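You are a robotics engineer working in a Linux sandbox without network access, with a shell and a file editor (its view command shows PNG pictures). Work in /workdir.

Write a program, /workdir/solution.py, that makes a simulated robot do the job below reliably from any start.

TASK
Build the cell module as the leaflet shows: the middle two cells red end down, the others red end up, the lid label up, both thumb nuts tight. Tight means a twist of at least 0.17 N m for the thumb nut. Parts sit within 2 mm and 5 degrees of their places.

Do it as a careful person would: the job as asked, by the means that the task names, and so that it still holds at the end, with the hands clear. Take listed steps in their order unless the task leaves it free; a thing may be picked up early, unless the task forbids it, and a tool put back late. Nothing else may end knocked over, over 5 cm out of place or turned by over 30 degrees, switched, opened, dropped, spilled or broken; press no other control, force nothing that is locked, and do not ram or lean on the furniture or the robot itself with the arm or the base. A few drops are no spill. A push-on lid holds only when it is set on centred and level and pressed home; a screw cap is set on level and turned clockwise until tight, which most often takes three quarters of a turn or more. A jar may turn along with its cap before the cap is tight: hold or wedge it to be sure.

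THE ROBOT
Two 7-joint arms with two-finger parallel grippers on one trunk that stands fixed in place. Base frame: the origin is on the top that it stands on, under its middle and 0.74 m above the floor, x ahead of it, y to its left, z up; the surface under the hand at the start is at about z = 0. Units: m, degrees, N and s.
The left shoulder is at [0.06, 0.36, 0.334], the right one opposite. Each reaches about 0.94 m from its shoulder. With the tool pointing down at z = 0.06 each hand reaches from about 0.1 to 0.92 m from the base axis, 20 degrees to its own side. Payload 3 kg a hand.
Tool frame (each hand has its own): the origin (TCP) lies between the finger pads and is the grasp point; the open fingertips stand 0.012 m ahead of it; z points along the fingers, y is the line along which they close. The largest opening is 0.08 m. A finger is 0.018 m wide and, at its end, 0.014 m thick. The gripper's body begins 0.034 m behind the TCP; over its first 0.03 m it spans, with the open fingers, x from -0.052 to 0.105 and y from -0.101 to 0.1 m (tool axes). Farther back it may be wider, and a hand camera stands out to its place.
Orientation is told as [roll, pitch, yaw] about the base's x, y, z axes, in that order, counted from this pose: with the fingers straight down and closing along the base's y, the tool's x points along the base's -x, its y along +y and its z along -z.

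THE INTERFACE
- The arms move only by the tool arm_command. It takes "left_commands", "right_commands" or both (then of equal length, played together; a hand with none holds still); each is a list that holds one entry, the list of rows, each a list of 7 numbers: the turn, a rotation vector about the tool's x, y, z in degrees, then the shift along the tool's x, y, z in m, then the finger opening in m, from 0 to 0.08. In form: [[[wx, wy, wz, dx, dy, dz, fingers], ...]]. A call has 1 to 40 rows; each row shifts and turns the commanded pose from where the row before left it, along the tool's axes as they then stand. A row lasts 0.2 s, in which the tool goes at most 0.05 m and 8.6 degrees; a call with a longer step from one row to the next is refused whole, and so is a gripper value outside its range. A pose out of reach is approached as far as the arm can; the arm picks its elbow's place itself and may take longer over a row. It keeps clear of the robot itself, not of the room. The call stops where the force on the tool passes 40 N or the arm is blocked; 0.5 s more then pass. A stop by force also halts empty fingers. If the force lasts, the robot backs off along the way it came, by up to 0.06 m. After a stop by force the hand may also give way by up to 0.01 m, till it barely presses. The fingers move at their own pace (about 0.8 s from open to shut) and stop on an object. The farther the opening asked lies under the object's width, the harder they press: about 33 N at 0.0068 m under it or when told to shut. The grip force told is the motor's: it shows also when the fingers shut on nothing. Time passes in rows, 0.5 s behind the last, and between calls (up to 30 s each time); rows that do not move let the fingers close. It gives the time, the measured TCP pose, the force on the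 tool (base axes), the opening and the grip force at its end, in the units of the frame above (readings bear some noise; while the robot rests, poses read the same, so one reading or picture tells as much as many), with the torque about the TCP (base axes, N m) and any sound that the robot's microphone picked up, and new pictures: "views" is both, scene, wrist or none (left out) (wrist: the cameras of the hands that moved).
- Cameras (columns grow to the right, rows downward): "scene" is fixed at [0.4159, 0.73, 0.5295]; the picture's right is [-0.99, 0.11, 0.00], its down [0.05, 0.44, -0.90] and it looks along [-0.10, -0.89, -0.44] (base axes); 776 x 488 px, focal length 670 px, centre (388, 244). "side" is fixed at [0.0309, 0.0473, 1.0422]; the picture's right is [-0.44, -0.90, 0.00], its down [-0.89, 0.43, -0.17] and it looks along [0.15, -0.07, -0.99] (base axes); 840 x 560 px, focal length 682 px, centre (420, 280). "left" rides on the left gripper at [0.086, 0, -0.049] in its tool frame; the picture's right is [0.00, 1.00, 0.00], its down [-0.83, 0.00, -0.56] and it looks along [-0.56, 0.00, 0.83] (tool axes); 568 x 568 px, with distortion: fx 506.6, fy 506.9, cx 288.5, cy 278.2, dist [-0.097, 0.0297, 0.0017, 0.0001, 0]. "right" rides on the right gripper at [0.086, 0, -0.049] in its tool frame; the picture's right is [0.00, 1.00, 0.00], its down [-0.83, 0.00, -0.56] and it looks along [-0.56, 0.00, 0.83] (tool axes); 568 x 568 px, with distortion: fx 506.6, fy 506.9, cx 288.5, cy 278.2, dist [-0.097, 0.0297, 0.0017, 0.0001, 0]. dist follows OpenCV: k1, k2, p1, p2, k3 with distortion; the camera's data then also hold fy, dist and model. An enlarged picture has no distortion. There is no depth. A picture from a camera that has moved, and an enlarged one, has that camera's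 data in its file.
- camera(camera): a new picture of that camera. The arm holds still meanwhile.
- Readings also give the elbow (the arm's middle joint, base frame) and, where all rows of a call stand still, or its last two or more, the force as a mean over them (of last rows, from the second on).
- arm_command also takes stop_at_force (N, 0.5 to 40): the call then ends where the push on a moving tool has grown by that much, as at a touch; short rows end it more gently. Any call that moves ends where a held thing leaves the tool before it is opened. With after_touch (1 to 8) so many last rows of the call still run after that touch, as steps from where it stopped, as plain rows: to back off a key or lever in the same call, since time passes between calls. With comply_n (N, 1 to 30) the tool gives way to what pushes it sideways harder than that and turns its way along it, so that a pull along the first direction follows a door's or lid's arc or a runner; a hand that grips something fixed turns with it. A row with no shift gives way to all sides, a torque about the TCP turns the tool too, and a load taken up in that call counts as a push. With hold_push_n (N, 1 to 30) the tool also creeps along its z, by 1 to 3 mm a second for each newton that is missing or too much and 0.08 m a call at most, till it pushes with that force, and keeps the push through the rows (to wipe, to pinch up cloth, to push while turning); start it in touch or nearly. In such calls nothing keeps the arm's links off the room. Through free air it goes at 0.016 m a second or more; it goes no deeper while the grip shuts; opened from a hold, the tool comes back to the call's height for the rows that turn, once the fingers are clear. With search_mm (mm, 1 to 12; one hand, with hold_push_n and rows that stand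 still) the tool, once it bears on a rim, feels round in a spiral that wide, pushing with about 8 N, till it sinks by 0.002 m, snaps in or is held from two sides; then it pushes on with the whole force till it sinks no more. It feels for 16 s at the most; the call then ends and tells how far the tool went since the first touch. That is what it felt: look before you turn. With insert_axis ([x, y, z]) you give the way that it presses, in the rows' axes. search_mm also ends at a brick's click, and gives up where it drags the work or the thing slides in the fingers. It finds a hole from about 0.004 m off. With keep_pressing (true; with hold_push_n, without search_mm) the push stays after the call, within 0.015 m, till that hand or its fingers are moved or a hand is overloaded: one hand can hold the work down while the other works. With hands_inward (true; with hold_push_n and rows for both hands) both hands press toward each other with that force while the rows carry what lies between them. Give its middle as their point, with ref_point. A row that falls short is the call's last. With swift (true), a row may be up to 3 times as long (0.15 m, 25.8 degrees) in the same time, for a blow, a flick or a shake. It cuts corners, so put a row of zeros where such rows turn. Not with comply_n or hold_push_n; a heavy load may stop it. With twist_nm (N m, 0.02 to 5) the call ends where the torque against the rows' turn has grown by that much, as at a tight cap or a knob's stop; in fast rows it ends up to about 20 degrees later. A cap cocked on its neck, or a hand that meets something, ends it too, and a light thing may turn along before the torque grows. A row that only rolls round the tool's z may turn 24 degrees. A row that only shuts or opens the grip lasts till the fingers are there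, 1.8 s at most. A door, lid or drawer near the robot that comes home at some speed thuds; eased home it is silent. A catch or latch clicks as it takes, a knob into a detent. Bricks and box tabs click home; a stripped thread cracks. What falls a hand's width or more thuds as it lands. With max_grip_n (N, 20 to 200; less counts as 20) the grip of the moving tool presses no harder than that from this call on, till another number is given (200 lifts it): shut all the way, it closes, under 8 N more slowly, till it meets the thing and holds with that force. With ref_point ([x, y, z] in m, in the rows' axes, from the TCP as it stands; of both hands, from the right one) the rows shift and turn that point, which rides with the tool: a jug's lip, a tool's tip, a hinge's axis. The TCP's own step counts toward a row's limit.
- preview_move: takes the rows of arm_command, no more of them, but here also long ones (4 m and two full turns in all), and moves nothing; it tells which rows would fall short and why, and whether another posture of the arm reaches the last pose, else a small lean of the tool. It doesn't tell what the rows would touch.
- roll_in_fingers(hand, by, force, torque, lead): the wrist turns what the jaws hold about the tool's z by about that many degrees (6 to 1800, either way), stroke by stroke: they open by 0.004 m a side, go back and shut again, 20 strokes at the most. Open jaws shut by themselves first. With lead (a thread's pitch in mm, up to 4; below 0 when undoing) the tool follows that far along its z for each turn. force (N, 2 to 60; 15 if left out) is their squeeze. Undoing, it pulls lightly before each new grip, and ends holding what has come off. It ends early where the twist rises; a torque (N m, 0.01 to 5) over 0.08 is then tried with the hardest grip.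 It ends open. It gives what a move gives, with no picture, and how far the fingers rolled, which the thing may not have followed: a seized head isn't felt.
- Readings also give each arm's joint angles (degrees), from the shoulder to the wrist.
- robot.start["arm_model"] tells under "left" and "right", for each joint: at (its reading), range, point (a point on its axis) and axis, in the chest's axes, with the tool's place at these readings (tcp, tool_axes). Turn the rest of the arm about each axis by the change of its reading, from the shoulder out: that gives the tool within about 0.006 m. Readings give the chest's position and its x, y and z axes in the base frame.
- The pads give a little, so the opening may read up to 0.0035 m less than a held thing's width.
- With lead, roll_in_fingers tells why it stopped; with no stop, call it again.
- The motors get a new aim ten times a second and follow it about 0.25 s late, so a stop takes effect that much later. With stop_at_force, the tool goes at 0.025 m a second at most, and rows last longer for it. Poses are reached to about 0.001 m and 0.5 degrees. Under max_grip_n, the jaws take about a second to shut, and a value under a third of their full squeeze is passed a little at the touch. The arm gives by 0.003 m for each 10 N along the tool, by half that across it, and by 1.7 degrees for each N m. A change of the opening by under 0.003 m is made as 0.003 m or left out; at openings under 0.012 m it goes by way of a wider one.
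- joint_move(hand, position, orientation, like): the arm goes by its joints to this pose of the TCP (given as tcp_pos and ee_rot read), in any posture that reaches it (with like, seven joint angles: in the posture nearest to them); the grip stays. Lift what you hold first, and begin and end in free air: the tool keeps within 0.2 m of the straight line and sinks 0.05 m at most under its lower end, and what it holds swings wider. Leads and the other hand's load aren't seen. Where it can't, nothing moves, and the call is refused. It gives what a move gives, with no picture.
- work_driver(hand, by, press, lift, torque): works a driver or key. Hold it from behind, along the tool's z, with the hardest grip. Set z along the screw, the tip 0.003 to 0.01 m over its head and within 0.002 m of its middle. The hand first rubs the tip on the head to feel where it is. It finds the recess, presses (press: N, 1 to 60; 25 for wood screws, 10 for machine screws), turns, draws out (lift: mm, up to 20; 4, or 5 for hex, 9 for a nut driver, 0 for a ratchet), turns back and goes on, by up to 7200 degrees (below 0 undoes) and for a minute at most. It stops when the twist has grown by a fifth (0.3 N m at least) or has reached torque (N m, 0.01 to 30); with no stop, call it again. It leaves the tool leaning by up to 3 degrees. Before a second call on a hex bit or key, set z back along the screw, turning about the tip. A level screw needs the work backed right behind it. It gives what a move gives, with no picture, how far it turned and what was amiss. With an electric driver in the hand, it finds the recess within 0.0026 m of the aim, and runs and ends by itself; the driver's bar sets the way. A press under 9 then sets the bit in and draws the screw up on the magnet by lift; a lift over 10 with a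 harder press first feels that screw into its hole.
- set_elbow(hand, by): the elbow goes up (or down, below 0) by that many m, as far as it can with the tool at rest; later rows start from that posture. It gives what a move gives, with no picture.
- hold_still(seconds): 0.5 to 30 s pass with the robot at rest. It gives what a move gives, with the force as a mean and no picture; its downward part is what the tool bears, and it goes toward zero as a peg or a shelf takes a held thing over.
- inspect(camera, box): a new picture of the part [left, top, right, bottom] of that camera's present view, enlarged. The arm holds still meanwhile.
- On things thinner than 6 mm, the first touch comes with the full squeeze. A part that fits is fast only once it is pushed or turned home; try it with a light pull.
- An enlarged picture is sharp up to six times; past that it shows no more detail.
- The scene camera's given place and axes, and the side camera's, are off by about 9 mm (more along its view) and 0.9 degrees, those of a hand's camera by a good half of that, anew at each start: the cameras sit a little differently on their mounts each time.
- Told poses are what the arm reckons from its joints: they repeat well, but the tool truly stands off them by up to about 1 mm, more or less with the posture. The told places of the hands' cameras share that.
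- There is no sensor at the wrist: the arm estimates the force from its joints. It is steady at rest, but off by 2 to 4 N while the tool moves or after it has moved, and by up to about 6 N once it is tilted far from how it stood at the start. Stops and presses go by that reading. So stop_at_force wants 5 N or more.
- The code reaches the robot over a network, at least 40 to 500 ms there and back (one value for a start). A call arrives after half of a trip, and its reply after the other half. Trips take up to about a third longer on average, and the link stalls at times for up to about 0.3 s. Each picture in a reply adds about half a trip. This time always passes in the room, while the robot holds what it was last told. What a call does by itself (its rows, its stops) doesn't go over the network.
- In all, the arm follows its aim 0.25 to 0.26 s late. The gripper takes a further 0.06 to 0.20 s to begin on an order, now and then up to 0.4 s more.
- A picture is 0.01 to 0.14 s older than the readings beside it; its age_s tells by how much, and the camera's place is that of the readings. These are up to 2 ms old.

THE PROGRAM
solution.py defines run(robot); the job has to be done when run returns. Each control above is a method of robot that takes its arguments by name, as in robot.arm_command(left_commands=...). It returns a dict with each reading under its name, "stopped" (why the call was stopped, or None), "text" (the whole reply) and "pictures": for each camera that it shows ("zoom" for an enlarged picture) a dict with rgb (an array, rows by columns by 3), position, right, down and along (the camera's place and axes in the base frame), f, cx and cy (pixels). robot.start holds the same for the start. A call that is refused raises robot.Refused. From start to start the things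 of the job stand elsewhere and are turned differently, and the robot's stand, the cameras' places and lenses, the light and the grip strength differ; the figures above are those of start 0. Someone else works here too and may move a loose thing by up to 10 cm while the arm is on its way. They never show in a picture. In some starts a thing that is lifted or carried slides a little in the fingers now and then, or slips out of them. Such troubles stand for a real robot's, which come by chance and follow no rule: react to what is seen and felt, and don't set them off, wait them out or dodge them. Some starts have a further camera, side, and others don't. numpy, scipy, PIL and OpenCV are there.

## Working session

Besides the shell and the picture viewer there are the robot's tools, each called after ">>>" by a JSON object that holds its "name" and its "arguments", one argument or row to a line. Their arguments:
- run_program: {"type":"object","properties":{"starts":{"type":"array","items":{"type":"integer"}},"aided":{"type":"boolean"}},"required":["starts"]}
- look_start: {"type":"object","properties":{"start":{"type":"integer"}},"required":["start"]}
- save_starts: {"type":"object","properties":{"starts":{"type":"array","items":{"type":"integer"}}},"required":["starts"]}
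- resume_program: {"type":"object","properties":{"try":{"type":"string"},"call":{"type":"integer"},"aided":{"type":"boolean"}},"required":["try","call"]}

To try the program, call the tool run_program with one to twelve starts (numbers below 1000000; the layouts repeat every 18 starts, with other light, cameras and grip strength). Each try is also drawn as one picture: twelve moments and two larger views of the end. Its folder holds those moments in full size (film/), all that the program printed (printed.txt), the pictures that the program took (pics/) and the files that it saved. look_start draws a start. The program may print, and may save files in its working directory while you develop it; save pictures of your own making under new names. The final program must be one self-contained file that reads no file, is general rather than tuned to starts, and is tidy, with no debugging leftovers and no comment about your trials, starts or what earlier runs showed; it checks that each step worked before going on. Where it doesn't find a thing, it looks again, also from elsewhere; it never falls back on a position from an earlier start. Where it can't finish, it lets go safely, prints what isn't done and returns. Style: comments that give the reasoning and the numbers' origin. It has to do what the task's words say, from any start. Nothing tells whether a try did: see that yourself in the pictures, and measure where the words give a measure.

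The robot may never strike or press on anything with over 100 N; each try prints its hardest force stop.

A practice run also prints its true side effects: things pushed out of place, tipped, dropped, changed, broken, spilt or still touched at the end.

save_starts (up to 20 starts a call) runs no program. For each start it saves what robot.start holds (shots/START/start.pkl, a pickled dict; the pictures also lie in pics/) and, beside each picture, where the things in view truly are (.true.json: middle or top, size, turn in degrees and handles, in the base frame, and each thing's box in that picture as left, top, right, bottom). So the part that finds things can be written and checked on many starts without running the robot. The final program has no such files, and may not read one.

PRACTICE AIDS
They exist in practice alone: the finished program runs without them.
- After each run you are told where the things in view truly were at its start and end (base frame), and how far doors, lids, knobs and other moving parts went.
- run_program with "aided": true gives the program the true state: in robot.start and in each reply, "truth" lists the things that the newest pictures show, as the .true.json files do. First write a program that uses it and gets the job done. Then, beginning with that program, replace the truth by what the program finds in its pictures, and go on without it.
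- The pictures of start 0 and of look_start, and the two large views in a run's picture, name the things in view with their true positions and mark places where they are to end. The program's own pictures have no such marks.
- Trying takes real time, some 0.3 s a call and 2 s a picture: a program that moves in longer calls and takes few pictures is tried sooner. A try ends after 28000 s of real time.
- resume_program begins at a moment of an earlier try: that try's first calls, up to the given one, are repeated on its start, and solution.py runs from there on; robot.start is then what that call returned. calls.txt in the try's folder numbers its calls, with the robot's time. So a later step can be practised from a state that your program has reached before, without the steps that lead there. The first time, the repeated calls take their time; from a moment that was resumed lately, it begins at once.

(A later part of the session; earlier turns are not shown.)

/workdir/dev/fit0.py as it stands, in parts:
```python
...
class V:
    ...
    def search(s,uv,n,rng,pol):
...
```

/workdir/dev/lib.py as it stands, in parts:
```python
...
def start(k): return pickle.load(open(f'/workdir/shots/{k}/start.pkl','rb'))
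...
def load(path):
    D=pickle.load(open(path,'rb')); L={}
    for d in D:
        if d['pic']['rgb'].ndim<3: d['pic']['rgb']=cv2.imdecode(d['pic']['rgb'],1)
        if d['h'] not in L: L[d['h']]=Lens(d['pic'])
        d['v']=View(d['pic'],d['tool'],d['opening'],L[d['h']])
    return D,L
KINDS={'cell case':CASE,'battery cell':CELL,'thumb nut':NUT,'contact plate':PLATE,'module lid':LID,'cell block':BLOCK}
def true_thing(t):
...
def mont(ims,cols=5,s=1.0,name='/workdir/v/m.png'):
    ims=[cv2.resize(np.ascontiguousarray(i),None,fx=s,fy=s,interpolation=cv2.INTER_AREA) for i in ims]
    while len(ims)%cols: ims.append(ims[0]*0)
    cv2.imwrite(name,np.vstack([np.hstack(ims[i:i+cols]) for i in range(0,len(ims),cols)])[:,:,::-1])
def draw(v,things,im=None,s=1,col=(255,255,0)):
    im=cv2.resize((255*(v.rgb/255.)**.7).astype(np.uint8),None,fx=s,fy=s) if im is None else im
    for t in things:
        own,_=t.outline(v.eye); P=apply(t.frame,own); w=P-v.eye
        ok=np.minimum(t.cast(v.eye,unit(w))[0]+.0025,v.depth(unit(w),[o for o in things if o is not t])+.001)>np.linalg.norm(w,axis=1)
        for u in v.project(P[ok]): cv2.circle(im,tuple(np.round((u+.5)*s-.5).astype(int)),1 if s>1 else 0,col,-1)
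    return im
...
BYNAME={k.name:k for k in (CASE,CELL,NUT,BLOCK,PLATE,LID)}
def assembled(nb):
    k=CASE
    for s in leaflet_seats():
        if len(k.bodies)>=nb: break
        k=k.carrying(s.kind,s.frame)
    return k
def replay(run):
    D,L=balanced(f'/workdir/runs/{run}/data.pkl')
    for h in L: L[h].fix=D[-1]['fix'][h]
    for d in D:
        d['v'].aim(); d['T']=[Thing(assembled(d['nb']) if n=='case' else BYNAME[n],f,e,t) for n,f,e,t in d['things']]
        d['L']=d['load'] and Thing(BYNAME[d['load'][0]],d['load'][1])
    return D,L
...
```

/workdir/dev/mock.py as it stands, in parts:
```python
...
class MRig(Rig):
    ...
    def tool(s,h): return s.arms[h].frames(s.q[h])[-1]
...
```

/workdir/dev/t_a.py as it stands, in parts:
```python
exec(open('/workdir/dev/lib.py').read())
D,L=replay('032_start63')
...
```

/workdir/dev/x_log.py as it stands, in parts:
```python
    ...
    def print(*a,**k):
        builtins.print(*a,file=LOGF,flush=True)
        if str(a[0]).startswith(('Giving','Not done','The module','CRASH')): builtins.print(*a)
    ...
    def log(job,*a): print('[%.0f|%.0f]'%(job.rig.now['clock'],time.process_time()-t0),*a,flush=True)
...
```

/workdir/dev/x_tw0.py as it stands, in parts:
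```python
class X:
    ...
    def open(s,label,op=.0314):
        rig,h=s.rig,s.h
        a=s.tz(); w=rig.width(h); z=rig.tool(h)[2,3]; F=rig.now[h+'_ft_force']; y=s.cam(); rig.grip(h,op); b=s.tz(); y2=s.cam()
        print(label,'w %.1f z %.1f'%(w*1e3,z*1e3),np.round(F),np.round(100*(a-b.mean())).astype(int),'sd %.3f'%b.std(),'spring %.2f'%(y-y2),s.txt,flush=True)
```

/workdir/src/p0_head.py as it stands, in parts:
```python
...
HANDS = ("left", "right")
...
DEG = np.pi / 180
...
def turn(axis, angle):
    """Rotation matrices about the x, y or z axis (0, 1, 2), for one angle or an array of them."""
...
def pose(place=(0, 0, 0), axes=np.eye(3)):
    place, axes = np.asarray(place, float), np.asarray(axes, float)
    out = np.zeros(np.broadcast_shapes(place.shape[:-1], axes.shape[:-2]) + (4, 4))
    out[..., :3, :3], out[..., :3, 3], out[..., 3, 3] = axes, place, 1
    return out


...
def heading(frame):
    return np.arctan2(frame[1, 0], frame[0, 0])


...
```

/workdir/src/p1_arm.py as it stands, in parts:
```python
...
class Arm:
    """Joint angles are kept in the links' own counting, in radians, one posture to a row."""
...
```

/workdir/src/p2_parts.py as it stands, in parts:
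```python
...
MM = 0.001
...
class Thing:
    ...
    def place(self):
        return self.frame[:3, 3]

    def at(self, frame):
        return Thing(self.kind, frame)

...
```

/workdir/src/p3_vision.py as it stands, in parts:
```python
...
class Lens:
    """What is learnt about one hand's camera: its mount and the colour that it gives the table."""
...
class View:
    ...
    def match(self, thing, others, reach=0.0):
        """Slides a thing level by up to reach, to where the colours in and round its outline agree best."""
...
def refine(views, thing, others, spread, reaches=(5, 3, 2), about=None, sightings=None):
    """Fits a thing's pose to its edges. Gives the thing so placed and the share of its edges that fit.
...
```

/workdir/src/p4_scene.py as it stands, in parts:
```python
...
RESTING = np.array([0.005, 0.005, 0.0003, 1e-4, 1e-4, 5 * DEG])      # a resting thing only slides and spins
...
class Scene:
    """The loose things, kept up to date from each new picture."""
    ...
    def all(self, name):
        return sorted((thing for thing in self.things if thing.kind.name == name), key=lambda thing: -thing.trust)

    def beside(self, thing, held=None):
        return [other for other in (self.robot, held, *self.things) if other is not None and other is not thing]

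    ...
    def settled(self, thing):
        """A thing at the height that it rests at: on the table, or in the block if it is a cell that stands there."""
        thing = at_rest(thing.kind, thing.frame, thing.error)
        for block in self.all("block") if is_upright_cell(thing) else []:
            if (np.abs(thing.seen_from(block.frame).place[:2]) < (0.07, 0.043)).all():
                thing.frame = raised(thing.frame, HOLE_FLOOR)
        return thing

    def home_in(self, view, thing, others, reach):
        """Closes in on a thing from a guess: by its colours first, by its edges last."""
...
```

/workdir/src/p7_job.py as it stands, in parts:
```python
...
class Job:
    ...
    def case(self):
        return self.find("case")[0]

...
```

View /workdir/v/m.png

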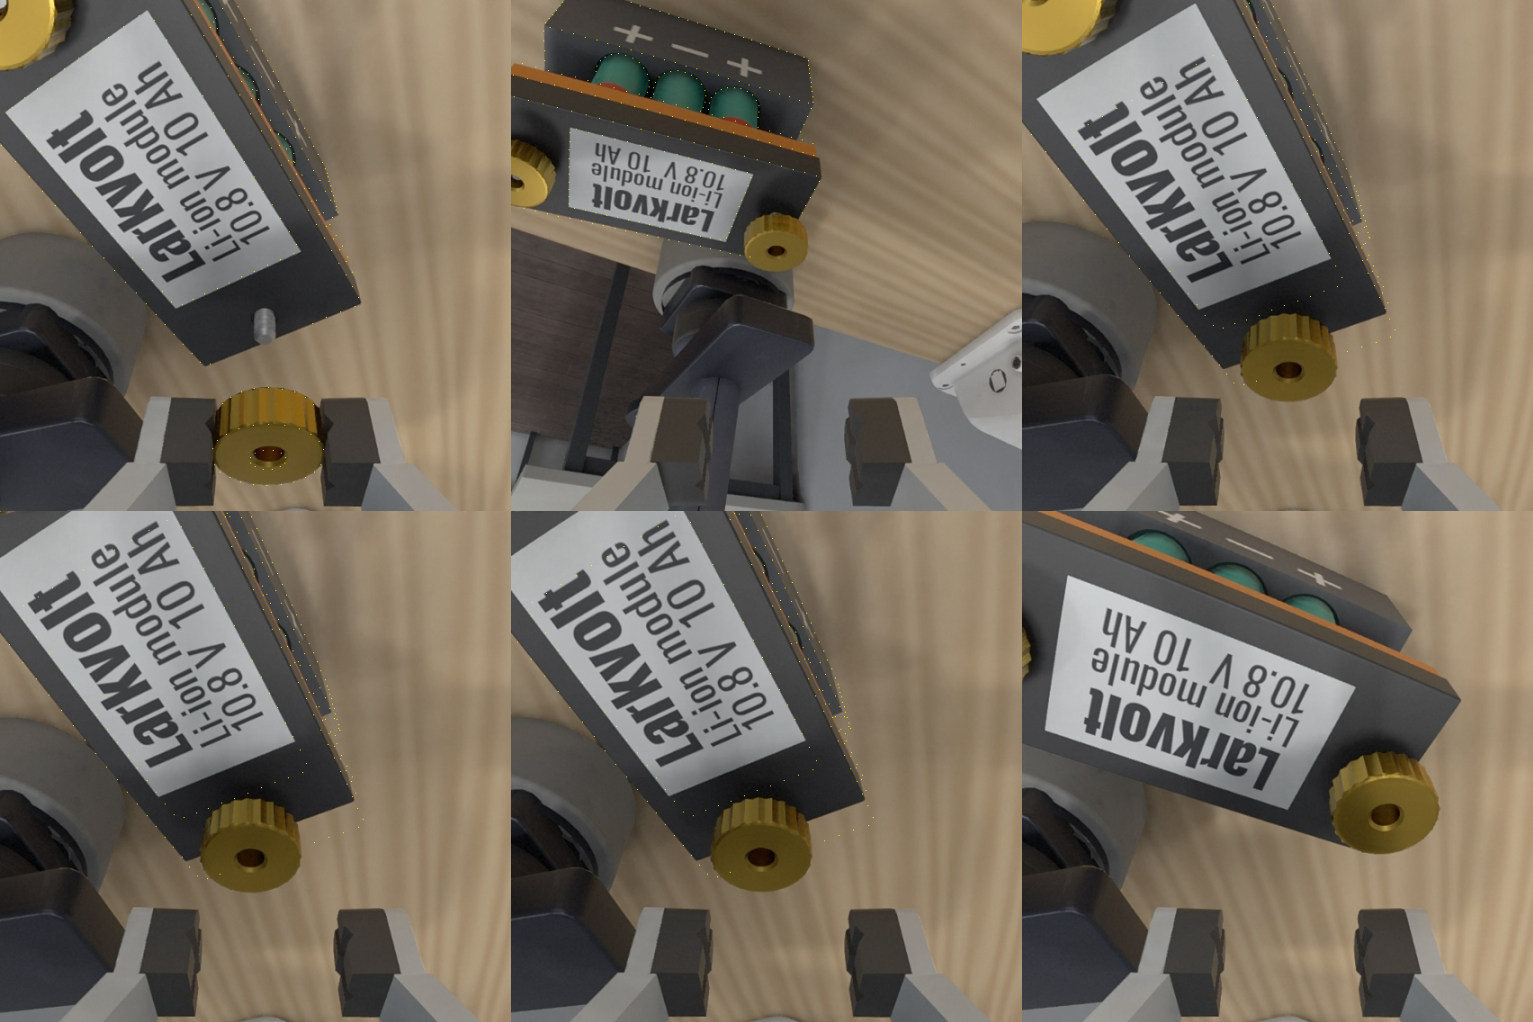

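```bash
cd /workdir; python3 - <<'E'
import re,glob
n=0;bad=[]
for f in sorted(glob.glob('runs/02[89]*/log.txt')+glob.glob('runs/03*/log.txt')):
    for l in open(f):
        m=re.search(r'  case \(.*err\(([-\d.]+),([-\d.]+),([-\d.]+)\) tilt \S+ dyaw ([-\d.]+)',l)
        if m:
            n+=1; x,y,z,a=map(float,m.groups())
            if (x*x+y*y)**.5>2.3 or abs(a)>2: bad.append((f[5:16],l.strip()[:90]))
print(n,len(bad))
for b in bad: print(*b)
E
grep -h "a move was stopped" runs/02[89]*/log.txt runs/03*/log.txt | cut -c1-110 | sed 's/row [0-9]*/row/' | sort | uniq -c
```

```text
1200 27
028_start37 [371|86]   case (236.7,19.0) 63.6  err(3.7,-1.0,0.2) tilt 0 dyaw 3.6
028_start37 [380|86]   case (237.3,19.1) 64.7  err(4.3,-0.9,0.2) tilt 0 dyaw 4.7
028_start37 [390|87]   case (237.3,19.0) 64.7  err(4.3,-1.0,0.2) tilt 0 dyaw 4.7
028_start37 [399|87]   case (236.3,19.3) 63.8  err(3.3,-0.7,0.2) tilt 0 dyaw 3.8
028_start37 [408|87]   case (237.7,19.2) 65.0  err(4.7,-0.8,0.2) tilt 0 dyaw 5.0
028_start37 [522|92]   case (234.5,20.8) 59.8  err(1.5,1.8,0.2) tilt 0 dyaw -0.2
028_start38 [737|107]   case (347.8,-39.6) -34.6  err(0.8,-2.5,1.6) tilt 0 dyaw -0.6
028_start38 [874|110]   case (345.5,-39.6) -34.7  err(0.5,-2.6,0.9) tilt 0 dyaw -0.7
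028_start44 [323|48]   case (266.7,-9.2) -0.2  err(-2.3,0.8,0.0) tilt 0 dyaw -0.2
028_start44 [334|49]   case (265.9,-9.2) -0.5  err(-3.1,0.8,0.1) tilt 0 dyaw -0.5
028_start44 [344|50]   case (266.1,-9.2) -0.5  err(-2.9,0.8,0.2) tilt 0 dyaw -0.5
028_start44 [355|51]   case (265.4,-9.3) -0.8  err(-2.6,0.7,0.2) tilt 0 dyaw 0.2
028_start44 [365|52]   case (265.4,-9.3) -0.8  err(-2.6,0.7,0.2) tilt 0 dyaw 0.2
028_start44 [376|52]   case (264.9,-9.2) -0.7  err(-3.1,0.8,0.3) tilt 0 dyaw 0.3
028_start48 [466|133]   case (219.5,-27.3) 12.4  err(1.5,-3.3,0.3) tilt 0 dyaw -4.6
028_start48 [473|134]   case (219.5,-27.4) 12.3  err(1.5,-3.4,0.3) tilt 0 dyaw -4.7
028_start48 [480|134]   case (219.4,-27.6) 12.3  err(1.4,-3.6,0.3) tilt 0 dyaw -4.7
028_start48 [488|135]   case (219.6,-27.8) 12.0  err(1.6,-3.8,0.3) tilt 0 dyaw -5.0
028_start48 [495|135]   case (219.4,-27.4) 12.3  err(1.4,-3.4,0.3) tilt 0 dyaw -4.7
028_start48 [504|135]   case (219.4,-27.8) 12.1  err(1.4,-3.8,0.3) tilt 0 dyaw -4.9
029_start66 [957|194]   case (183.0,-4.5) 11.4  err(-1.0,5.5,0.3) tilt 0 dyaw -0.6
029_start66 [961|196]   case (183.1,-5.7) 11.0  err(-0.9,4.3,0.5) tilt 0 dyaw -1.0
032_start63 [665|81]   case (127.3,77.2) -78.7  err(2.3,-8.8,0.1) tilt 0 dyaw 0.3
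032_start63 [674|82]   case (127.4,77.4) -78.7  err(2.4,-8.6,0.0) tilt 0 dyaw 0.3
032_start63 [683|83]   case (127.1,78.0) -78.7  err(2.1,-8.0,0.1) tilt 0 dyaw 0.3
032_start63 [692|85]   case (127.3,77.8) -78.6  err(2.3,-8.2,0.1) tilt 0 dyaw 0.4
032_start63 [701|86]   case (127.4,77.7) -78.6  err(2.4,-8.3,0.2) tilt 0 dyaw 0.4
      1       left a move was stopped: stopped (left hand): the held thing left the tool; the commanded pose  [-20, -1
      1       left a move was stopped: stopped (left hand): the held thing left the tool; the commanded pose  [-52, -1
      1       right a move was stopped: stopped (right hand): the force on the tool passed its limit at 40 N ( [35, 5,
      1       right a move was stopped: stopped (right hand): the force on the tool passed its limit at 46 N ( [58, 13
      1       right a move was stopped: stopped (right hand): the held thing left the tool; the commanded pose [-9, -6
      1       right a move was stopped: stopped (right hand): the held thing left the tool; the commanded pose [23, -1
      1       right a move was stopped: stopped (right hand): the held thing left the tool; the commanded pose [53, 8,
      1       right a move was stopped: stopped (right hand): the held thing left the tool; the commanded pose [54, 0,
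      1       right a move was stopped: stopped (right hand): the held thing left the tool; the commanded pose [55, -1
      1       right a move was stopped: stopped (right hand): the held thing left the tool; the commanded pose [60, -1
      1       right a move was stopped: stopped (right hand): the held thing left the tool; the commanded pose [69, -6
      1 cell 1: a move was stopped: stopped in row (right hand): the held thing left the tool; the commanded pose is
      1 cell 2: a move was stopped: stopped in row (right hand): the held thing left the tool; the commanded pose is
      1 cell 4: a move was stopped: stopped (right hand): the held thing left the tool; the commanded pose is now the 
      2 cell 4: a move was stopped: stopped in row (right hand): the held thing left the tool; the commanded pose is
      2 cell 5: a move was stopped: stopped in row (right hand): the held thing left the tool; the commanded pose is
      1 cell 6: a move was stopped: stopped in row (left hand): the held thing left the tool; the commanded pose is 
      1 clearing the hands: a move was stopped: stopped (right hand): the held thing left the tool; the commanded pose
      1 nut 1: a move was stopped: stopped (left hand): the held thing left the tool; the commanded pose is now the me
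      1 nut 1: a move was stopped: stopped (right hand): the force on the tool passed its limit at 40 N (the readings 
      1 nut 1: a move was stopped: stopped (right hand): the force on the tool passed its limit at 46 N (the readings 
      3 nut 1: a move was stopped: stopped (right hand): the held thing left the tool; the commanded pose is now the m
      1 nut 1: a move was stopped: stopped in row (right hand): the held thing left the tool; the commanded pose is 
      1 nut 2: a move was stopped: stopped (left hand): the held thing left the tool; the commanded pose is now the me
      1 nut 2: a move was stopped: stopped (right hand): the held thing left the tool; the commanded pose is now the m
      1 nut 2: a move was stopped: stopped in row (left hand): the held thing left the tool; the commanded pose is n
      4 nut 2: a move was stopped: stopped in row (right hand): the force on the tool changed by as much as was aske
      1 the lid: a move was stopped: stopped (right hand): the held thing left the tool; the commanded pose is now the
      4 the lid: a move was stopped: stopped in row (left hand): the held thing left the tool; the commanded pose is
      1 the plate: a move was stopped: stopped in row (left hand): the held thing left the tool; the commanded pose 
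```

```bash
cd /workdir; export OMP_NUM_THREADS=1 OPENBLAS_NUM_THREADS=1; ls runs | grep -E "^0(28|29|3)" | tr '\n' ' '; cat > dev/t_case.py <<'E'
exec(open('/workdir/dev/lib.py').read())
import os,glob
def tcase(d):
    c=[t for t in d['truth'] or [] if t['name']=='cell case']
    return c and c[0]
def errs(t,c): 
    e=t.place[:2]-c['centre'][:2]; a=(heading(t.frame)/DEG-c['yaw']+90)%180-90
    return np.hypot(*e)*1e3,a
out=[]
for run in sys.argv[2:]:
    D,L=replay(run)
    arms={h:Arm(h,start(0)) for h in HANDS}
    for k,d in enumerate(D):
        if d['filled']==0 and d['L'] is None: continue
        cs=[t for t in d['T'] if t.kind.name=='case']; c=tcase(d)
        if not cs or not c: continue
        v=d['v']; case=cs[0]
        held=d['L'] and d['L'].at(v.tool@d['L'].frame)
        if k+1<len(D) and D[k+1]['L'] and d['L']: held=d['L'].at(v.tool@D[k+1]['L'].frame)
        sc=Scene(arms,None); sc.things=d['T']; others=sc.beside(case,held)
        m=v.match(case,others)
        if m.seen<0.05 or np.linalg.norm(case.place-v.eye)>0.32: continue
        out.append(dict(run=run,k=k,view=(d['pic']|{'rgb':cv2.imencode('.png',d['pic']['rgb'])[1]},d['tool'],d['opening'],L[d['h']].fix,L[d['h']].wood),things=[(t.kind.name,len(t.kind.bodies),t.frame,t.error) for t in d['T']],held=held and (held.kind.name,held.frame),truth=c,seen=m.seen,e0=errs(case,c)))
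pickle.dump(out,open(sys.argv[1],'wb')); print(len(out))
E
(python3 dev/t_case.py /tmp/c1.pkl $(ls runs | grep -E "^0(28|29)") &  python3 dev/t_case.py /tmp/c2.pkl $(ls runs | grep -E "^03[12]"); wait) 2>&1 | tail
```

```text
028_start36 028_start37 028_start38 028_start39 028_start40 028_start41 028_start42 028_start43 028_start44 028_start48 028_start51 028_start53 029_start45 029_start46 029_start47 029_start49 029_start50 029_start52 029_start54 029_start55 029_start56 029_start62 029_start66 029_start69 030_start56 031_start55 031_start56 031_start57 031_start58 031_start59 031_start60 031_start61 031_start63 031_start64 031_start65 031_start69 031_start71 032_start55 032_start61 032_start63 032_start67 032_start68 032_start70 032_start72 032_start73 032_start74 032_start75 032_start78 032_start80 789
800
```

```bash
cd /workdir; export OMP_NUM_THREADS=1 OPENBLAS_NUM_THREADS=1; cat > dev/t_case2.py <<'E'
exec(open('/workdir/dev/lib.py').read())
S=pickle.load(open(sys.argv[1],'rb'))
arms={h:Arm(h,start(0)) for h in HANDS}
def errs(t,c): 
    e=t.place[:2]-c['centre'][:2]; a=(heading(t.frame)/DEG-c['yaw']+90)%180-90
    return np.hypot(*e)*1e3,a
def build(s):
    pic,tool,op,fix,wood=s['view']; pic=pic|{'rgb':cv2.imdecode(pic['rgb'],1)}; L=Lens(pic); L.fix,L.wood=fix,wood
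    v=View(pic,tool,op,L); sc=Scene(arms,None)
    sc.things=[Thing(assembled(nb) if n=='case' else BYNAME[n],f,e) for n,nb,f,e in s['things']]
    return v,sc,s['held'] and Thing(BYNAME[s['held'][0]],s['held'][1])
if __name__=='__main__':
  R=[]
  for s in S:
    v,sc,held=build(s); case=sc.all('case')[0]; others=sc.beside(case,held); r=dict(run=s['run'],k=s['k'],seen=s['seen'],e0=s['e0'],error=case.error)
    prior=sc.settled(case)
    def rec(name,t,sup): r[name]=(*errs(t,s['truth']),sup,v.match(t,others).score,t.frame)
    if s['seen']>=0.6:
        m=sc.home_in(v,case,others,min(0.02,0.004+2*case.error)); rec('home',m.thing,m.support)
        rec('plain',*refine([v],prior,others,RESTING))
    rec('see',*refine([v],prior,others,RESTING,(10,6,4,3,2)))
    R.append(r)
  pickle.dump(R,open(sys.argv[1]+'.res','wb'))
E
time (python3 dev/t_case2.py /tmp/c1.pkl & python3 dev/t_case2.py /tmp/c2.pkl; wait); python3 - <<'E'
import pickle,numpy as np
R=pickle.load(open('/tmp/c1.pkl.res','rb'))+pickle.load(open('/tmp/c2.pkl.res','rb'))
f=lambda x:'%.1f %.1f s%.2f c%.2f'%x[:4]
for r in R:
    if any(k in r and (r[k][0]>2.4 or abs(r[k][1])>2) for k in ('home','plain','see')):
        print(r['run'][:3]+r['run'][-3:],r['k'],'seen %.2f'%r['seen'],'e0 %.1f %.1f'%r['e0'],*['| %s %s'%(k,f(r[k])) for k in ('home','plain','see') if k in r])
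E
```

```text
028t36 58 seen 0.62 e0 0.9 0.1 | home 4.2 0.2 s0.35 c0.95 | plain 0.2 0.9 s0.30 c0.91 | see 0.2 0.2 s0.40 c0.92
028t37 66 seen 0.61 e0 19.5 21.7 | home 5.5 6.0 s0.14 c0.75 | plain 18.8 21.6 s0.08 c0.50 | see 17.7 20.8 s0.10 c0.49
028t38 46 seen 0.56 e0 15.0 10.5 | see 15.2 11.1 s0.07 c0.45
028t38 71 seen 0.65 e0 1.8 -1.4 | home 6.2 -0.7 s0.31 c0.87 | plain 1.7 -0.6 s0.54 c0.86 | see 1.8 -0.7 s0.50 c0.86
028t38 72 seen 0.82 e0 2.7 -0.6 | home 0.7 -0.6 s0.63 c0.86 | plain 2.7 -0.6 s0.36 c0.80 | see 0.7 -0.6 s0.62 c0.86
028t38 75 seen 0.67 e0 0.7 -0.4 | home 2.6 -0.6 s0.53 c0.88 | plain 2.5 -0.6 s0.68 c0.88 | see 2.5 -0.6 s0.59 c0.88
028t41 68 seen 0.48 e0 2.4 3.1 | see 1.9 2.1 s0.17 c0.69
028t41 69 seen 0.49 e0 4.2 4.4 | see 2.8 3.7 s0.14 c0.64
028t42 47 seen 0.63 e0 0.5 0.5 | home 4.2 0.2 s0.46 c0.91 | plain 1.3 0.2 s0.57 c0.87 | see 1.3 0.2 s0.60 c0.87
028t42 55 seen 0.71 e0 0.9 0.5 | home 2.9 0.8 s0.27 c0.78 | plain 1.4 0.7 s0.42 c0.77 | see 1.4 0.5 s0.42 c0.76
028t44 56 seen 0.64 e0 1.1 0.0 | home 8.7 -0.2 s0.32 c0.84 | plain 0.1 -0.2 s0.53 c0.77 | see 0.1 -0.2 s0.56 c0.77
028t48 36 seen 0.66 e0 5.7 -6.1 | home 0.4 0.5 s0.48 c0.91 | plain 5.0 -5.1 s0.29 c0.51 | see 3.7 -3.7 s0.32 c0.63
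028t48 38 seen 0.26 e0 5.7 -6.1 | see 3.6 -4.6 s0.50 c0.75
028t48 39 seen 0.25 e0 3.6 -4.6 | see 3.7 -4.7 s0.59 c0.65
028t48 40 seen 0.25 e0 3.7 -4.7 | see 3.9 -4.7 s0.57 c0.65
028t48 41 seen 0.23 e0 3.9 -4.7 | see 4.1 -5.0 s0.63 c0.77
028t48 42 seen 0.23 e0 4.2 -5.0 | see 3.7 -4.7 s0.49 c0.71
028t48 43 seen 0.25 e0 3.7 -4.7 | see 4.1 -4.9 s0.58 c0.75
028t48 58 seen 0.68 e0 0.3 0.0 | home 2.9 0.1 s0.43 c0.89 | plain 0.3 0.0 s0.43 c0.89 | see 0.3 -0.0 s0.43 c0.88
028t48 59 seen 0.56 e0 7.0 8.0 | see 7.6 8.5 s0.11 c0.61
028t53 54 seen 0.55 e0 6.0 6.7 | see 5.0 5.6 s0.11 c0.77
029t46 51 seen 0.55 e0 6.1 7.6 | see 6.4 8.2 s0.11 c0.74
029t49 66 seen 0.51 e0 2.4 0.9 | see 2.6 0.5 s0.44 c0.94
029t49 67 seen 0.53 e0 2.5 0.5 | see 2.6 -0.4 s0.45 c0.84
029t49 68 seen 0.52 e0 2.6 -0.4 | see 2.5 -0.6 s0.42 c0.87
029t49 69 seen 0.51 e0 2.5 0.4 | see 2.5 -0.2 s0.45 c0.91
029t49 70 seen 0.52 e0 2.4 -0.2 | see 2.5 0.0 s0.45 c0.86
029t54 57 seen 0.63 e0 8.6 10.0 | home 0.9 0.0 s0.38 c0.92 | plain 8.5 9.8 s0.10 c0.56 | see 7.3 9.4 s0.07 c0.57
029t54 66 seen 0.48 e0 3.6 3.2 | see 3.6 3.5 s0.15 c0.70
029t54 67 seen 0.47 e0 6.9 7.3 | see 6.3 6.5 s0.14 c0.70
029t66 37 seen 0.55 e0 19.1 -21.8 | see 19.0 -22.3 s0.23 c0.34
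029t66 38 seen 0.99 e0 19.1 -21.8 | home 9.3 -10.8 s0.28 c0.46 | plain 18.7 -21.8 s0.23 c0.31 | see 18.6 -21.6 s0.25 c0.32
029t66 50 seen 0.73 e0 0.2 0.4 | home 6.1 0.6 s0.38 c0.79 | plain 0.3 0.5 s0.50 c0.81 | see 0.3 0.5 s0.51 c0.81
029t66 54 seen 0.61 e0 8.6 9.4 | home 0.7 0.4 s0.61 c0.87 | plain 8.0 9.4 s0.16 c0.72 | see 2.2 2.3 s0.32 c0.84
029t66 62 seen 0.53 e0 5.3 7.0 | see 5.1 8.7 s0.07 c0.54
029t66 63 seen 0.54 e0 5.5 4.8 | see 5.1 5.9 s0.09 c0.63
029t66 64 seen 0.83 e0 5.7 -0.6 | home 1.0 0.1 s0.58 c0.90 | plain 5.5 -0.8 s0.35 c0.58 | see 5.6 -0.6 s0.34 c0.57
029t66 65 seen 0.83 e0 5.6 -0.6 | home 1.3 -0.1 s0.60 c0.90 | plain 5.0 -0.2 s0.30 c0.58 | see 4.4 -1.0 s0.28 c0.63
031t57 55 seen 0.50 e0 12.1 14.1 | see 10.9 12.4 s0.10 c0.47
031t58 61 seen 0.47 e0 3.0 4.2 | see 2.5 3.7 s0.12 c0.74
031t60 70 seen 0.06 e0 0.8 0.0 | see 3.0 2.4 s0.69 c0.72
031t61 19 seen 0.91 e0 1.0 -0.4 | home 3.3 -0.4 s0.23 c0.96 | plain 0.9 -0.4 s0.54 c0.93 | see 0.9 -0.5 s0.55 c0.92
031t63 70 seen 0.63 e0 8.6 9.5 | home 1.2 0.2 s0.70 c0.93 | plain 7.1 7.3 s0.13 c0.76 | see 1.2 0.2 s0.68 c0.93
031t63 78 seen 0.53 e0 5.3 8.4 | see 4.8 9.6 s0.09 c0.69
031t64 55 seen 0.54 e0 5.6 7.8 | see 5.5 7.8 s0.05 c0.73
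031t64 56 seen 0.52 e0 8.8 10.3 | see 7.5 8.3 s0.10 c0.68
031t65 53 seen 0.62 e0 8.6 9.9 | home 0.6 -0.0 s0.56 c0.91 | plain 8.4 10.2 s0.09 c0.59 | see 7.7 9.5 s0.12 c0.60
031t69 49 seen 0.55 e0 28.0 29.4 | see 27.8 32.2 s0.08 c0.61
031t69 50 seen 0.58 e0 8.0 9.7 | see 4.8 5.5 s0.21 c0.85
031t69 59 seen 0.58 e0 5.4 6.0 | see 5.8 4.8 s0.16 c0.74
032t55 66 seen 0.65 e0 3.1 2.3 | home 0.8 -0.2 s0.59 c0.86 | plain 2.6 2.8 s0.11 c0.74 | see 0.8 -0.2 s0.59 c0.86
032t61 52 seen 0.61 e0 0.6 0.4 | home 3.2 0.1 s0.35 c0.81 | plain 0.5 0.0 s0.51 c0.80 | see 0.4 0.2 s0.45 c0.80
032t61 64 seen 0.18 e0 0.1 -0.0 | see 2.6 1.8 s0.45 c0.97
032t63 58 seen 0.69 e0 9.1 0.3 | home 4.5 -0.5 s0.33 c0.83 | plain 9.0 0.3 s0.37 c0.74 | see 9.0 0.3 s0.40 c0.76
032t63 59 seen 0.69 e0 9.0 0.3 | home 8.9 -0.6 s0.19 c0.76 | plain 9.4 0.3 s0.43 c0.74 | see 8.3 0.3 s0.43 c0.78
032t63 60 seen 0.68 e0 8.3 0.3 | home 0.7 0.7 s0.49 c0.90 | plain 8.3 0.3 s0.39 c0.80 | see 8.5 0.4 s0.39 c0.80
032t63 61 seen 0.68 e0 8.5 0.4 | home 1.4 -1.5 s0.24 c0.86 | plain 8.6 0.4 s0.42 c0.81 | see 8.6 0.4 s0.38 c0.81
032t63 62 seen 0.68 e0 5.3 -41.6 | home 14.7 -51.6 s0.06 c0.35 | plain 4.6 -41.2 s0.06 c0.38 | see 7.2 -42.0 s0.09 c0.38
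032t67 52 seen 0.72 e0 0.1 -0.2 | home 1.9 2.2 s0.16 c0.96 | plain 0.3 -0.1 s0.60 c0.77 | see 0.3 -0.2 s0.61 c0.77
032t70 59 seen 0.59 e0 14.7 16.0 | see 10.4 12.3 s0.15 c0.78
032t72 43 seen 0.91 e0 3.1 -3.4 | home 0.6 0.4 s0.69 c0.92 | plain 2.6 -3.0 s0.37 c0.69 | see 1.4 -1.6 s0.43 c0.75
032t72 46 seen 0.92 e0 2.4 -3.5 | home 0.7 -0.1 s0.69 c0.94 | plain 2.2 -3.5 s0.40 c0.68 | see 0.7 -0.1 s0.66 c0.94
032t73 52 seen 0.52 e0 4.8 5.2 | see 4.0 5.1 s0.08 c0.84
032t74 53 seen 0.62 e0 7.1 7.7 | home 2.2 0.3 s0.26 c0.84 | plain 7.1 7.8 s0.08 c0.89 | see 7.3 7.3 s0.14 c0.90
032t78 55 seen 0.60 e0 8.0 8.1 | see 6.6 5.6 s0.15 c0.69
032t80 62 seen 0.61 e0 7.6 7.9 | home 0.5 -0.4 s0.62 c0.93 | plain 7.3 7.6 s0.10 c0.66 | see 6.8 6.5 s0.11 c0.58
real	2m27.966s
user	4m48.122s
sys	0m1.497s
```

```bash
cd /workdir; export OMP_NUM_THREADS=1 OPENBLAS_NUM_THREADS=1; cat > dev/t_case3.py <<'E'
__name__='x'
exec(open('/workdir/dev/t_case2.py').read())
R=[]
for i,s in enumerate(S):
    if s['seen']>0.85 and s['e0'][0]<2: continue
    if s['e0'][0]>12 or abs(s['e0'][1])>7: continue
    if i%2 and s['e0'][0]<2: continue
    v,sc,held=build(s); case=sc.all('case')[0]; others=sc.beside(case,held); r=dict(run=s['run'],k=s['k'],seen=s['seen'],e0=s['e0'],fits={})
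    prior=sc.settled(case)
    for dx,a in [(0,0),(-8,0),(-4,0),(4,0),(8,0),(0,-4),(0,4)]:
        t,sup=refine([v],prior.at(prior.frame@pose((dx*MM,0,0),turn(2,a*DEG))),others,RESTING,(10,6,4,3,2))
        r['fits'][dx,a]=(*errs(t,s['truth']),sup,v.match(t,others).score,v.match(t,others).seen)
    R.append(r)
pickle.dump(R,open(sys.argv[1]+'.res3','wb'))
E
time (python3 dev/t_case3.py /tmp/c1.pkl & python3 dev/t_case3.py /tmp/c2.pkl; wait); cat > /tmp/ev.py <<'E'
import pickle,numpy as np
R=pickle.load(open('/tmp/c1.pkl.res3','rb'))+pickle.load(open('/tmp/c2.pkl.res3','rb'))
print(len(R))
def pick(r,adv,p,keys=None):
    F=r['fits']; w=lambda k:F[k][2]*F[k][3]**p*(adv if k==(0,0) else 1)
    return F[max([k for k in F if keys is None or keys(k)],key=w)]
for name,keys in (('all',None),('len',lambda k:k[1]==0),('8',lambda k:k[1]==0 and abs(k[0])!=4)):
  for adv,p in ((99,2),(1,2),(1.1,2),(1.2,2),(1.3,2),(1.2,1),(1.2,0)):
    E=np.array([pick(r,adv,p,keys)[:2] for r in R]); print(name,adv,p,'mean %.2f >1.8: %d >2.4: %d >4: %d  yaw>2: %d'%(E[:,0].mean(),(E[:,0]>1.8).sum(),(E[:,0]>2.4).sum(),(E[:,0]>4).sum(),(abs(E[:,1])>2).sum()))
f=lambda x:'%.1f %.1f s%.2f c%.2f'%x[:4]
for r in R:
    b=pick(r,1.2,2)
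    if b[0]>2.4 or abs(b[1])>2: print(r['run'][:3]+r['run'][-3:],r['k'],'seen %.2f'%r['seen'],'e0 %.1f %.1f'%r['e0'],f(r['fits'][0,0]),'->',f(b))
E
python3 /tmp/ev.py
```

```text
494
all 99 2 mean 0.92 >1.8: 40 >2.4: 26 >4: 11  yaw>2: 15
all 1 2 mean 0.88 >1.8: 36 >2.4: 23 >4: 10  yaw>2: 11
all 1.1 2 mean 0.87 >1.8: 37 >2.4: 23 >4: 10  yaw>2: 11
all 1.2 2 mean 0.87 >1.8: 36 >2.4: 23 >4: 10  yaw>2: 11
all 1.3 2 mean 0.87 >1.8: 36 >2.4: 22 >4: 10  yaw>2: 12
all 1.2 1 mean 0.88 >1.8: 36 >2.4: 23 >4: 11  yaw>2: 10
all 1.2 0 mean 0.89 >1.8: 37 >2.4: 24 >4: 12  yaw>2: 10
len 99 2 mean 0.92 >1.8: 40 >2.4: 26 >4: 11  yaw>2: 15
len 1 2 mean 0.95 >1.8: 41 >2.4: 27 >4: 12  yaw>2: 15
len 1.1 2 mean 0.94 >1.8: 40 >2.4: 25 >4: 11  yaw>2: 15
len 1.2 2 mean 0.91 >1.8: 39 >2.4: 25 >4: 10  yaw>2: 15
len 1.3 2 mean 0.91 >1.8: 39 >2.4: 25 >4: 10  yaw>2: 15
len 1.2 1 mean 0.93 >1.8: 40 >2.4: 26 >4: 12  yaw>2: 15
len 1.2 0 mean 0.95 >1.8: 40 >2.4: 26 >4: 12  yaw>2: 15
8 99 2 mean 0.92 >1.8: 40 >2.4: 26 >4: 11  yaw>2: 15
8 1 2 mean 0.95 >1.8: 39 >2.4: 26 >4: 13  yaw>2: 15
8 1.1 2 mean 0.93 >1.8: 38 >2.4: 24 >4: 11  yaw>2: 15
8 1.2 2 mean 0.91 >1.8: 38 >2.4: 24 >4: 10  yaw>2: 15
8 1.3 2 mean 0.91 >1.8: 38 >2.4: 24 >4: 10  yaw>2: 15
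8 1.2 1 mean 0.94 >1.8: 40 >2.4: 26 >4: 12  yaw>2: 15
8 1.2 0 mean 0.95 >1.8: 40 >2.4: 26 >4: 12  yaw>2: 15
028t41 68 seen 0.48 e0 2.4 3.1 1.9 2.1 s0.17 c0.69 -> 2.9 -0.2 s0.24 c0.65
028t41 69 seen 0.49 e0 4.2 4.4 2.8 3.7 s0.14 c0.64 -> 5.2 0.4 s0.23 c0.60
028t48 36 seen 0.66 e0 5.7 -6.1 3.7 -3.7 s0.32 c0.63 -> 3.7 -3.7 s0.32 c0.63
028t48 38 seen 0.26 e0 5.7 -6.1 3.6 -4.6 s0.50 c0.75 -> 3.6 -4.6 s0.50 c0.75
028t48 39 seen 0.25 e0 3.6 -4.6 3.7 -4.7 s0.59 c0.65 -> 3.7 -4.7 s0.59 c0.65
028t48 40 seen 0.25 e0 3.7 -4.7 3.9 -4.7 s0.57 c0.65 -> 3.9 -4.7 s0.57 c0.65
028t48 41 seen 0.23 e0 3.9 -4.7 4.1 -5.0 s0.63 c0.77 -> 4.1 -5.0 s0.63 c0.77
028t48 42 seen 0.23 e0 4.2 -5.0 3.7 -4.7 s0.49 c0.71 -> 2.6 -3.4 s0.55 c0.82
028t48 43 seen 0.25 e0 3.7 -4.7 4.1 -4.9 s0.58 c0.75 -> 4.1 -4.9 s0.58 c0.75
028t53 54 seen 0.55 e0 6.0 6.7 5.0 5.6 s0.11 c0.77 -> 5.0 5.6 s0.11 c0.77
029t49 66 seen 0.51 e0 2.4 0.9 2.6 0.5 s0.44 c0.94 -> 2.6 0.5 s0.44 c0.94
029t49 67 seen 0.53 e0 2.5 0.5 2.6 -0.4 s0.45 c0.84 -> 2.6 -0.4 s0.45 c0.84
029t49 68 seen 0.52 e0 2.6 -0.4 2.5 -0.6 s0.42 c0.87 -> 2.5 -0.6 s0.42 c0.87
029t49 69 seen 0.51 e0 2.5 0.4 2.5 -0.2 s0.45 c0.91 -> 2.5 -0.2 s0.45 c0.91
029t49 70 seen 0.52 e0 2.4 -0.2 2.5 0.0 s0.45 c0.86 -> 2.5 0.0 s0.45 c0.86
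029t54 66 seen 0.48 e0 3.6 3.2 3.6 3.5 s0.15 c0.70 -> 4.1 -0.2 s0.27 c0.64
029t66 63 seen 0.54 e0 5.5 4.8 5.1 5.9 s0.09 c0.63 -> 5.0 -1.3 s0.15 c0.73
029t66 64 seen 0.83 e0 5.7 -0.6 5.6 -0.6 s0.34 c0.57 -> 3.7 -4.8 s0.27 c0.74
029t66 65 seen 0.83 e0 5.6 -0.6 4.4 -1.0 s0.28 c0.63 -> 4.4 -1.0 s0.28 c0.63
031t58 61 seen 0.47 e0 3.0 4.2 2.5 3.7 s0.12 c0.74 -> 10.6 5.6 s0.18 c0.73
031t69 59 seen 0.58 e0 5.4 6.0 5.8 4.8 s0.16 c0.74 -> 5.8 4.8 s0.16 c0.74
032t61 64 seen 0.18 e0 0.1 -0.0 2.6 1.8 s0.45 c0.97 -> 2.6 1.8 s0.45 c0.97
032t73 52 seen 0.52 e0 4.8 5.2 4.0 5.1 s0.08 c0.84 -> 4.6 0.8 s0.15 c0.78
real	1m43.451s
user	3m10.119s
sys	0m1.473s
```

```bash
cd /workdir; export OMP_NUM_THREADS=1 OPENBLAS_NUM_THREADS=1; ls runs/032_start72; grep -n -E "^ *[0-9]+.* (46[0-9]|47[0-9]|52[0-9])\.[0-9]" runs/032_start72/calls.txt | cut -c1-260 | head -20; cat > dev/t_a.py <<'E'
exec(open('/workdir/dev/lib.py').read())
D,L=replay('032_start72')
ims=[]
for k in (39,40,41,43): 
    d=D[k]; v=d['v']; T=D[k+1]['T']
    ims.append(draw(v,T))
D,L=replay('032_start73')
for k in range(len(D)):
    if 660<D[k]['clock']<712: ims.append(draw(D[k]['v'],D[k+1]['T'])); print(k,D[k]['clock'])
mont(ims[:8],4,0.65)
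E
rm -f v/m.png; python3 dev/t_a.py; grep -n -A16 "DRAG nutU" runs/032_start73/log.txt | head -24| cut -c1-170
```

```text
calls.txt
data.pkl
film
film.png
log.txt
pics
printed.txt
solution.py
223:223 461.6 s arm_command
224:224 467.8 s arm_command
225:225 469.0 s arm_command
226:226 470.1 s arm_command
227:227 471.2 s arm_command
228:228 472.8 s arm_command
229:229 474.0 s hold_still
230:230 474.1 s camera
231:231 477.1 s joint_move
232:232 479.0 s joint_move
246:246 521.0 s arm_command
247:247 522.3 s arm_command
248:248 523.7 s arm_command
249:249 524.9 s hold_still
250:250 525.0 s camera
251:251 527.8 s joint_move
252:252 529.9 s joint_move
53 662.3
54 666.5
55 675.9
56 692.4
57 708.3
104:[666|75] DRAG nutU (340.0,80.0) -0 -> -0
105-[666|75] PICK nutU (315.5,60.4,-0.0) right yaw 75 lean 30 q[66, 22, -5, -116, -6, 109, 34] hold (-8.6,0.0,15.0) #55
106-      ["stopped in row 3 (right hand): the force on the tool changed by as much as was asked; the commanded pose now
107-nut 2: the fingers met something on the way to the nut; trying again
108:[683|77] DRAG nutU (340.0,80.0) -0 -> -0
109-[683|77] PICK nutU (315.8,60.1,-0.0) left yaw 75 lean 30 q[-40, -5, -8, -159, -73, 153, -11] hold (-8.6,0.0,15.0) #56
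110-      ["stopped in row 3 (left hand): the force on the tool changed by as much as was asked; the commanded pose now 
111-nut 2: the fingers met something on the way to the nut; trying again
112:[700|78] DRAG nutU (340.0,80.0) -0 -> -0
113-[700|78] PICK nutU (315.6,60.1,-0.0) right yaw -30 lean 40 q[35, 15, 13, -132, 46, 127, 88] hold (-11.2,-0.0,13.3) #57
114-[717|78]   held w 0.0238 39.0
115-[723|78] PICK nutU (340.2,80.3,0.0) right yaw 60 lean 0 q[56, 13, 2, -133, -1, 147, 43] hold (0.0,-0.0,14.4) #59
116-[736|79]   held w 0.0238 39.0
117-      path right 4
118-[747|80]   load (0.0,-0.0,14.4) tilt 0.0 sup 0.32  err(-0.7,0.1,0.7) tilt 0 #60
119-[747|80]   case (234.8,17.0) 54.5  err(-1.2,0.0,0.3) tilt 0 dyaw 0.5
120-      ["stopped in row 2 (right hand): the force on the tool changed by as much as was asked; the commanded pose now
121-[750|80]   lower True dz 0.6 [0.2, -0.3, 1.8]
122-[759|80]   case (234.8,17.9) 54.8  err(-0.2,0.9,0.7) tilt 0 dyaw -0.2
123-[759|80]   sits nut 2 True [51  4  7  4  1  1] #61
124-[759|80] TIGHTEN nut 2 case 54.8
125-      winding right yaw -120 lean 0 q[65, 6, -1, -144, 0, 151, -131] sweep 270
126-[770|82]   case (234.6,16.8) 55.0  err(-0.4,-0.2,0.0) tilt 0 dyaw 0.0
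127-[782|82]   wind p0.00 g39 slide 0.7 sum 540 
```

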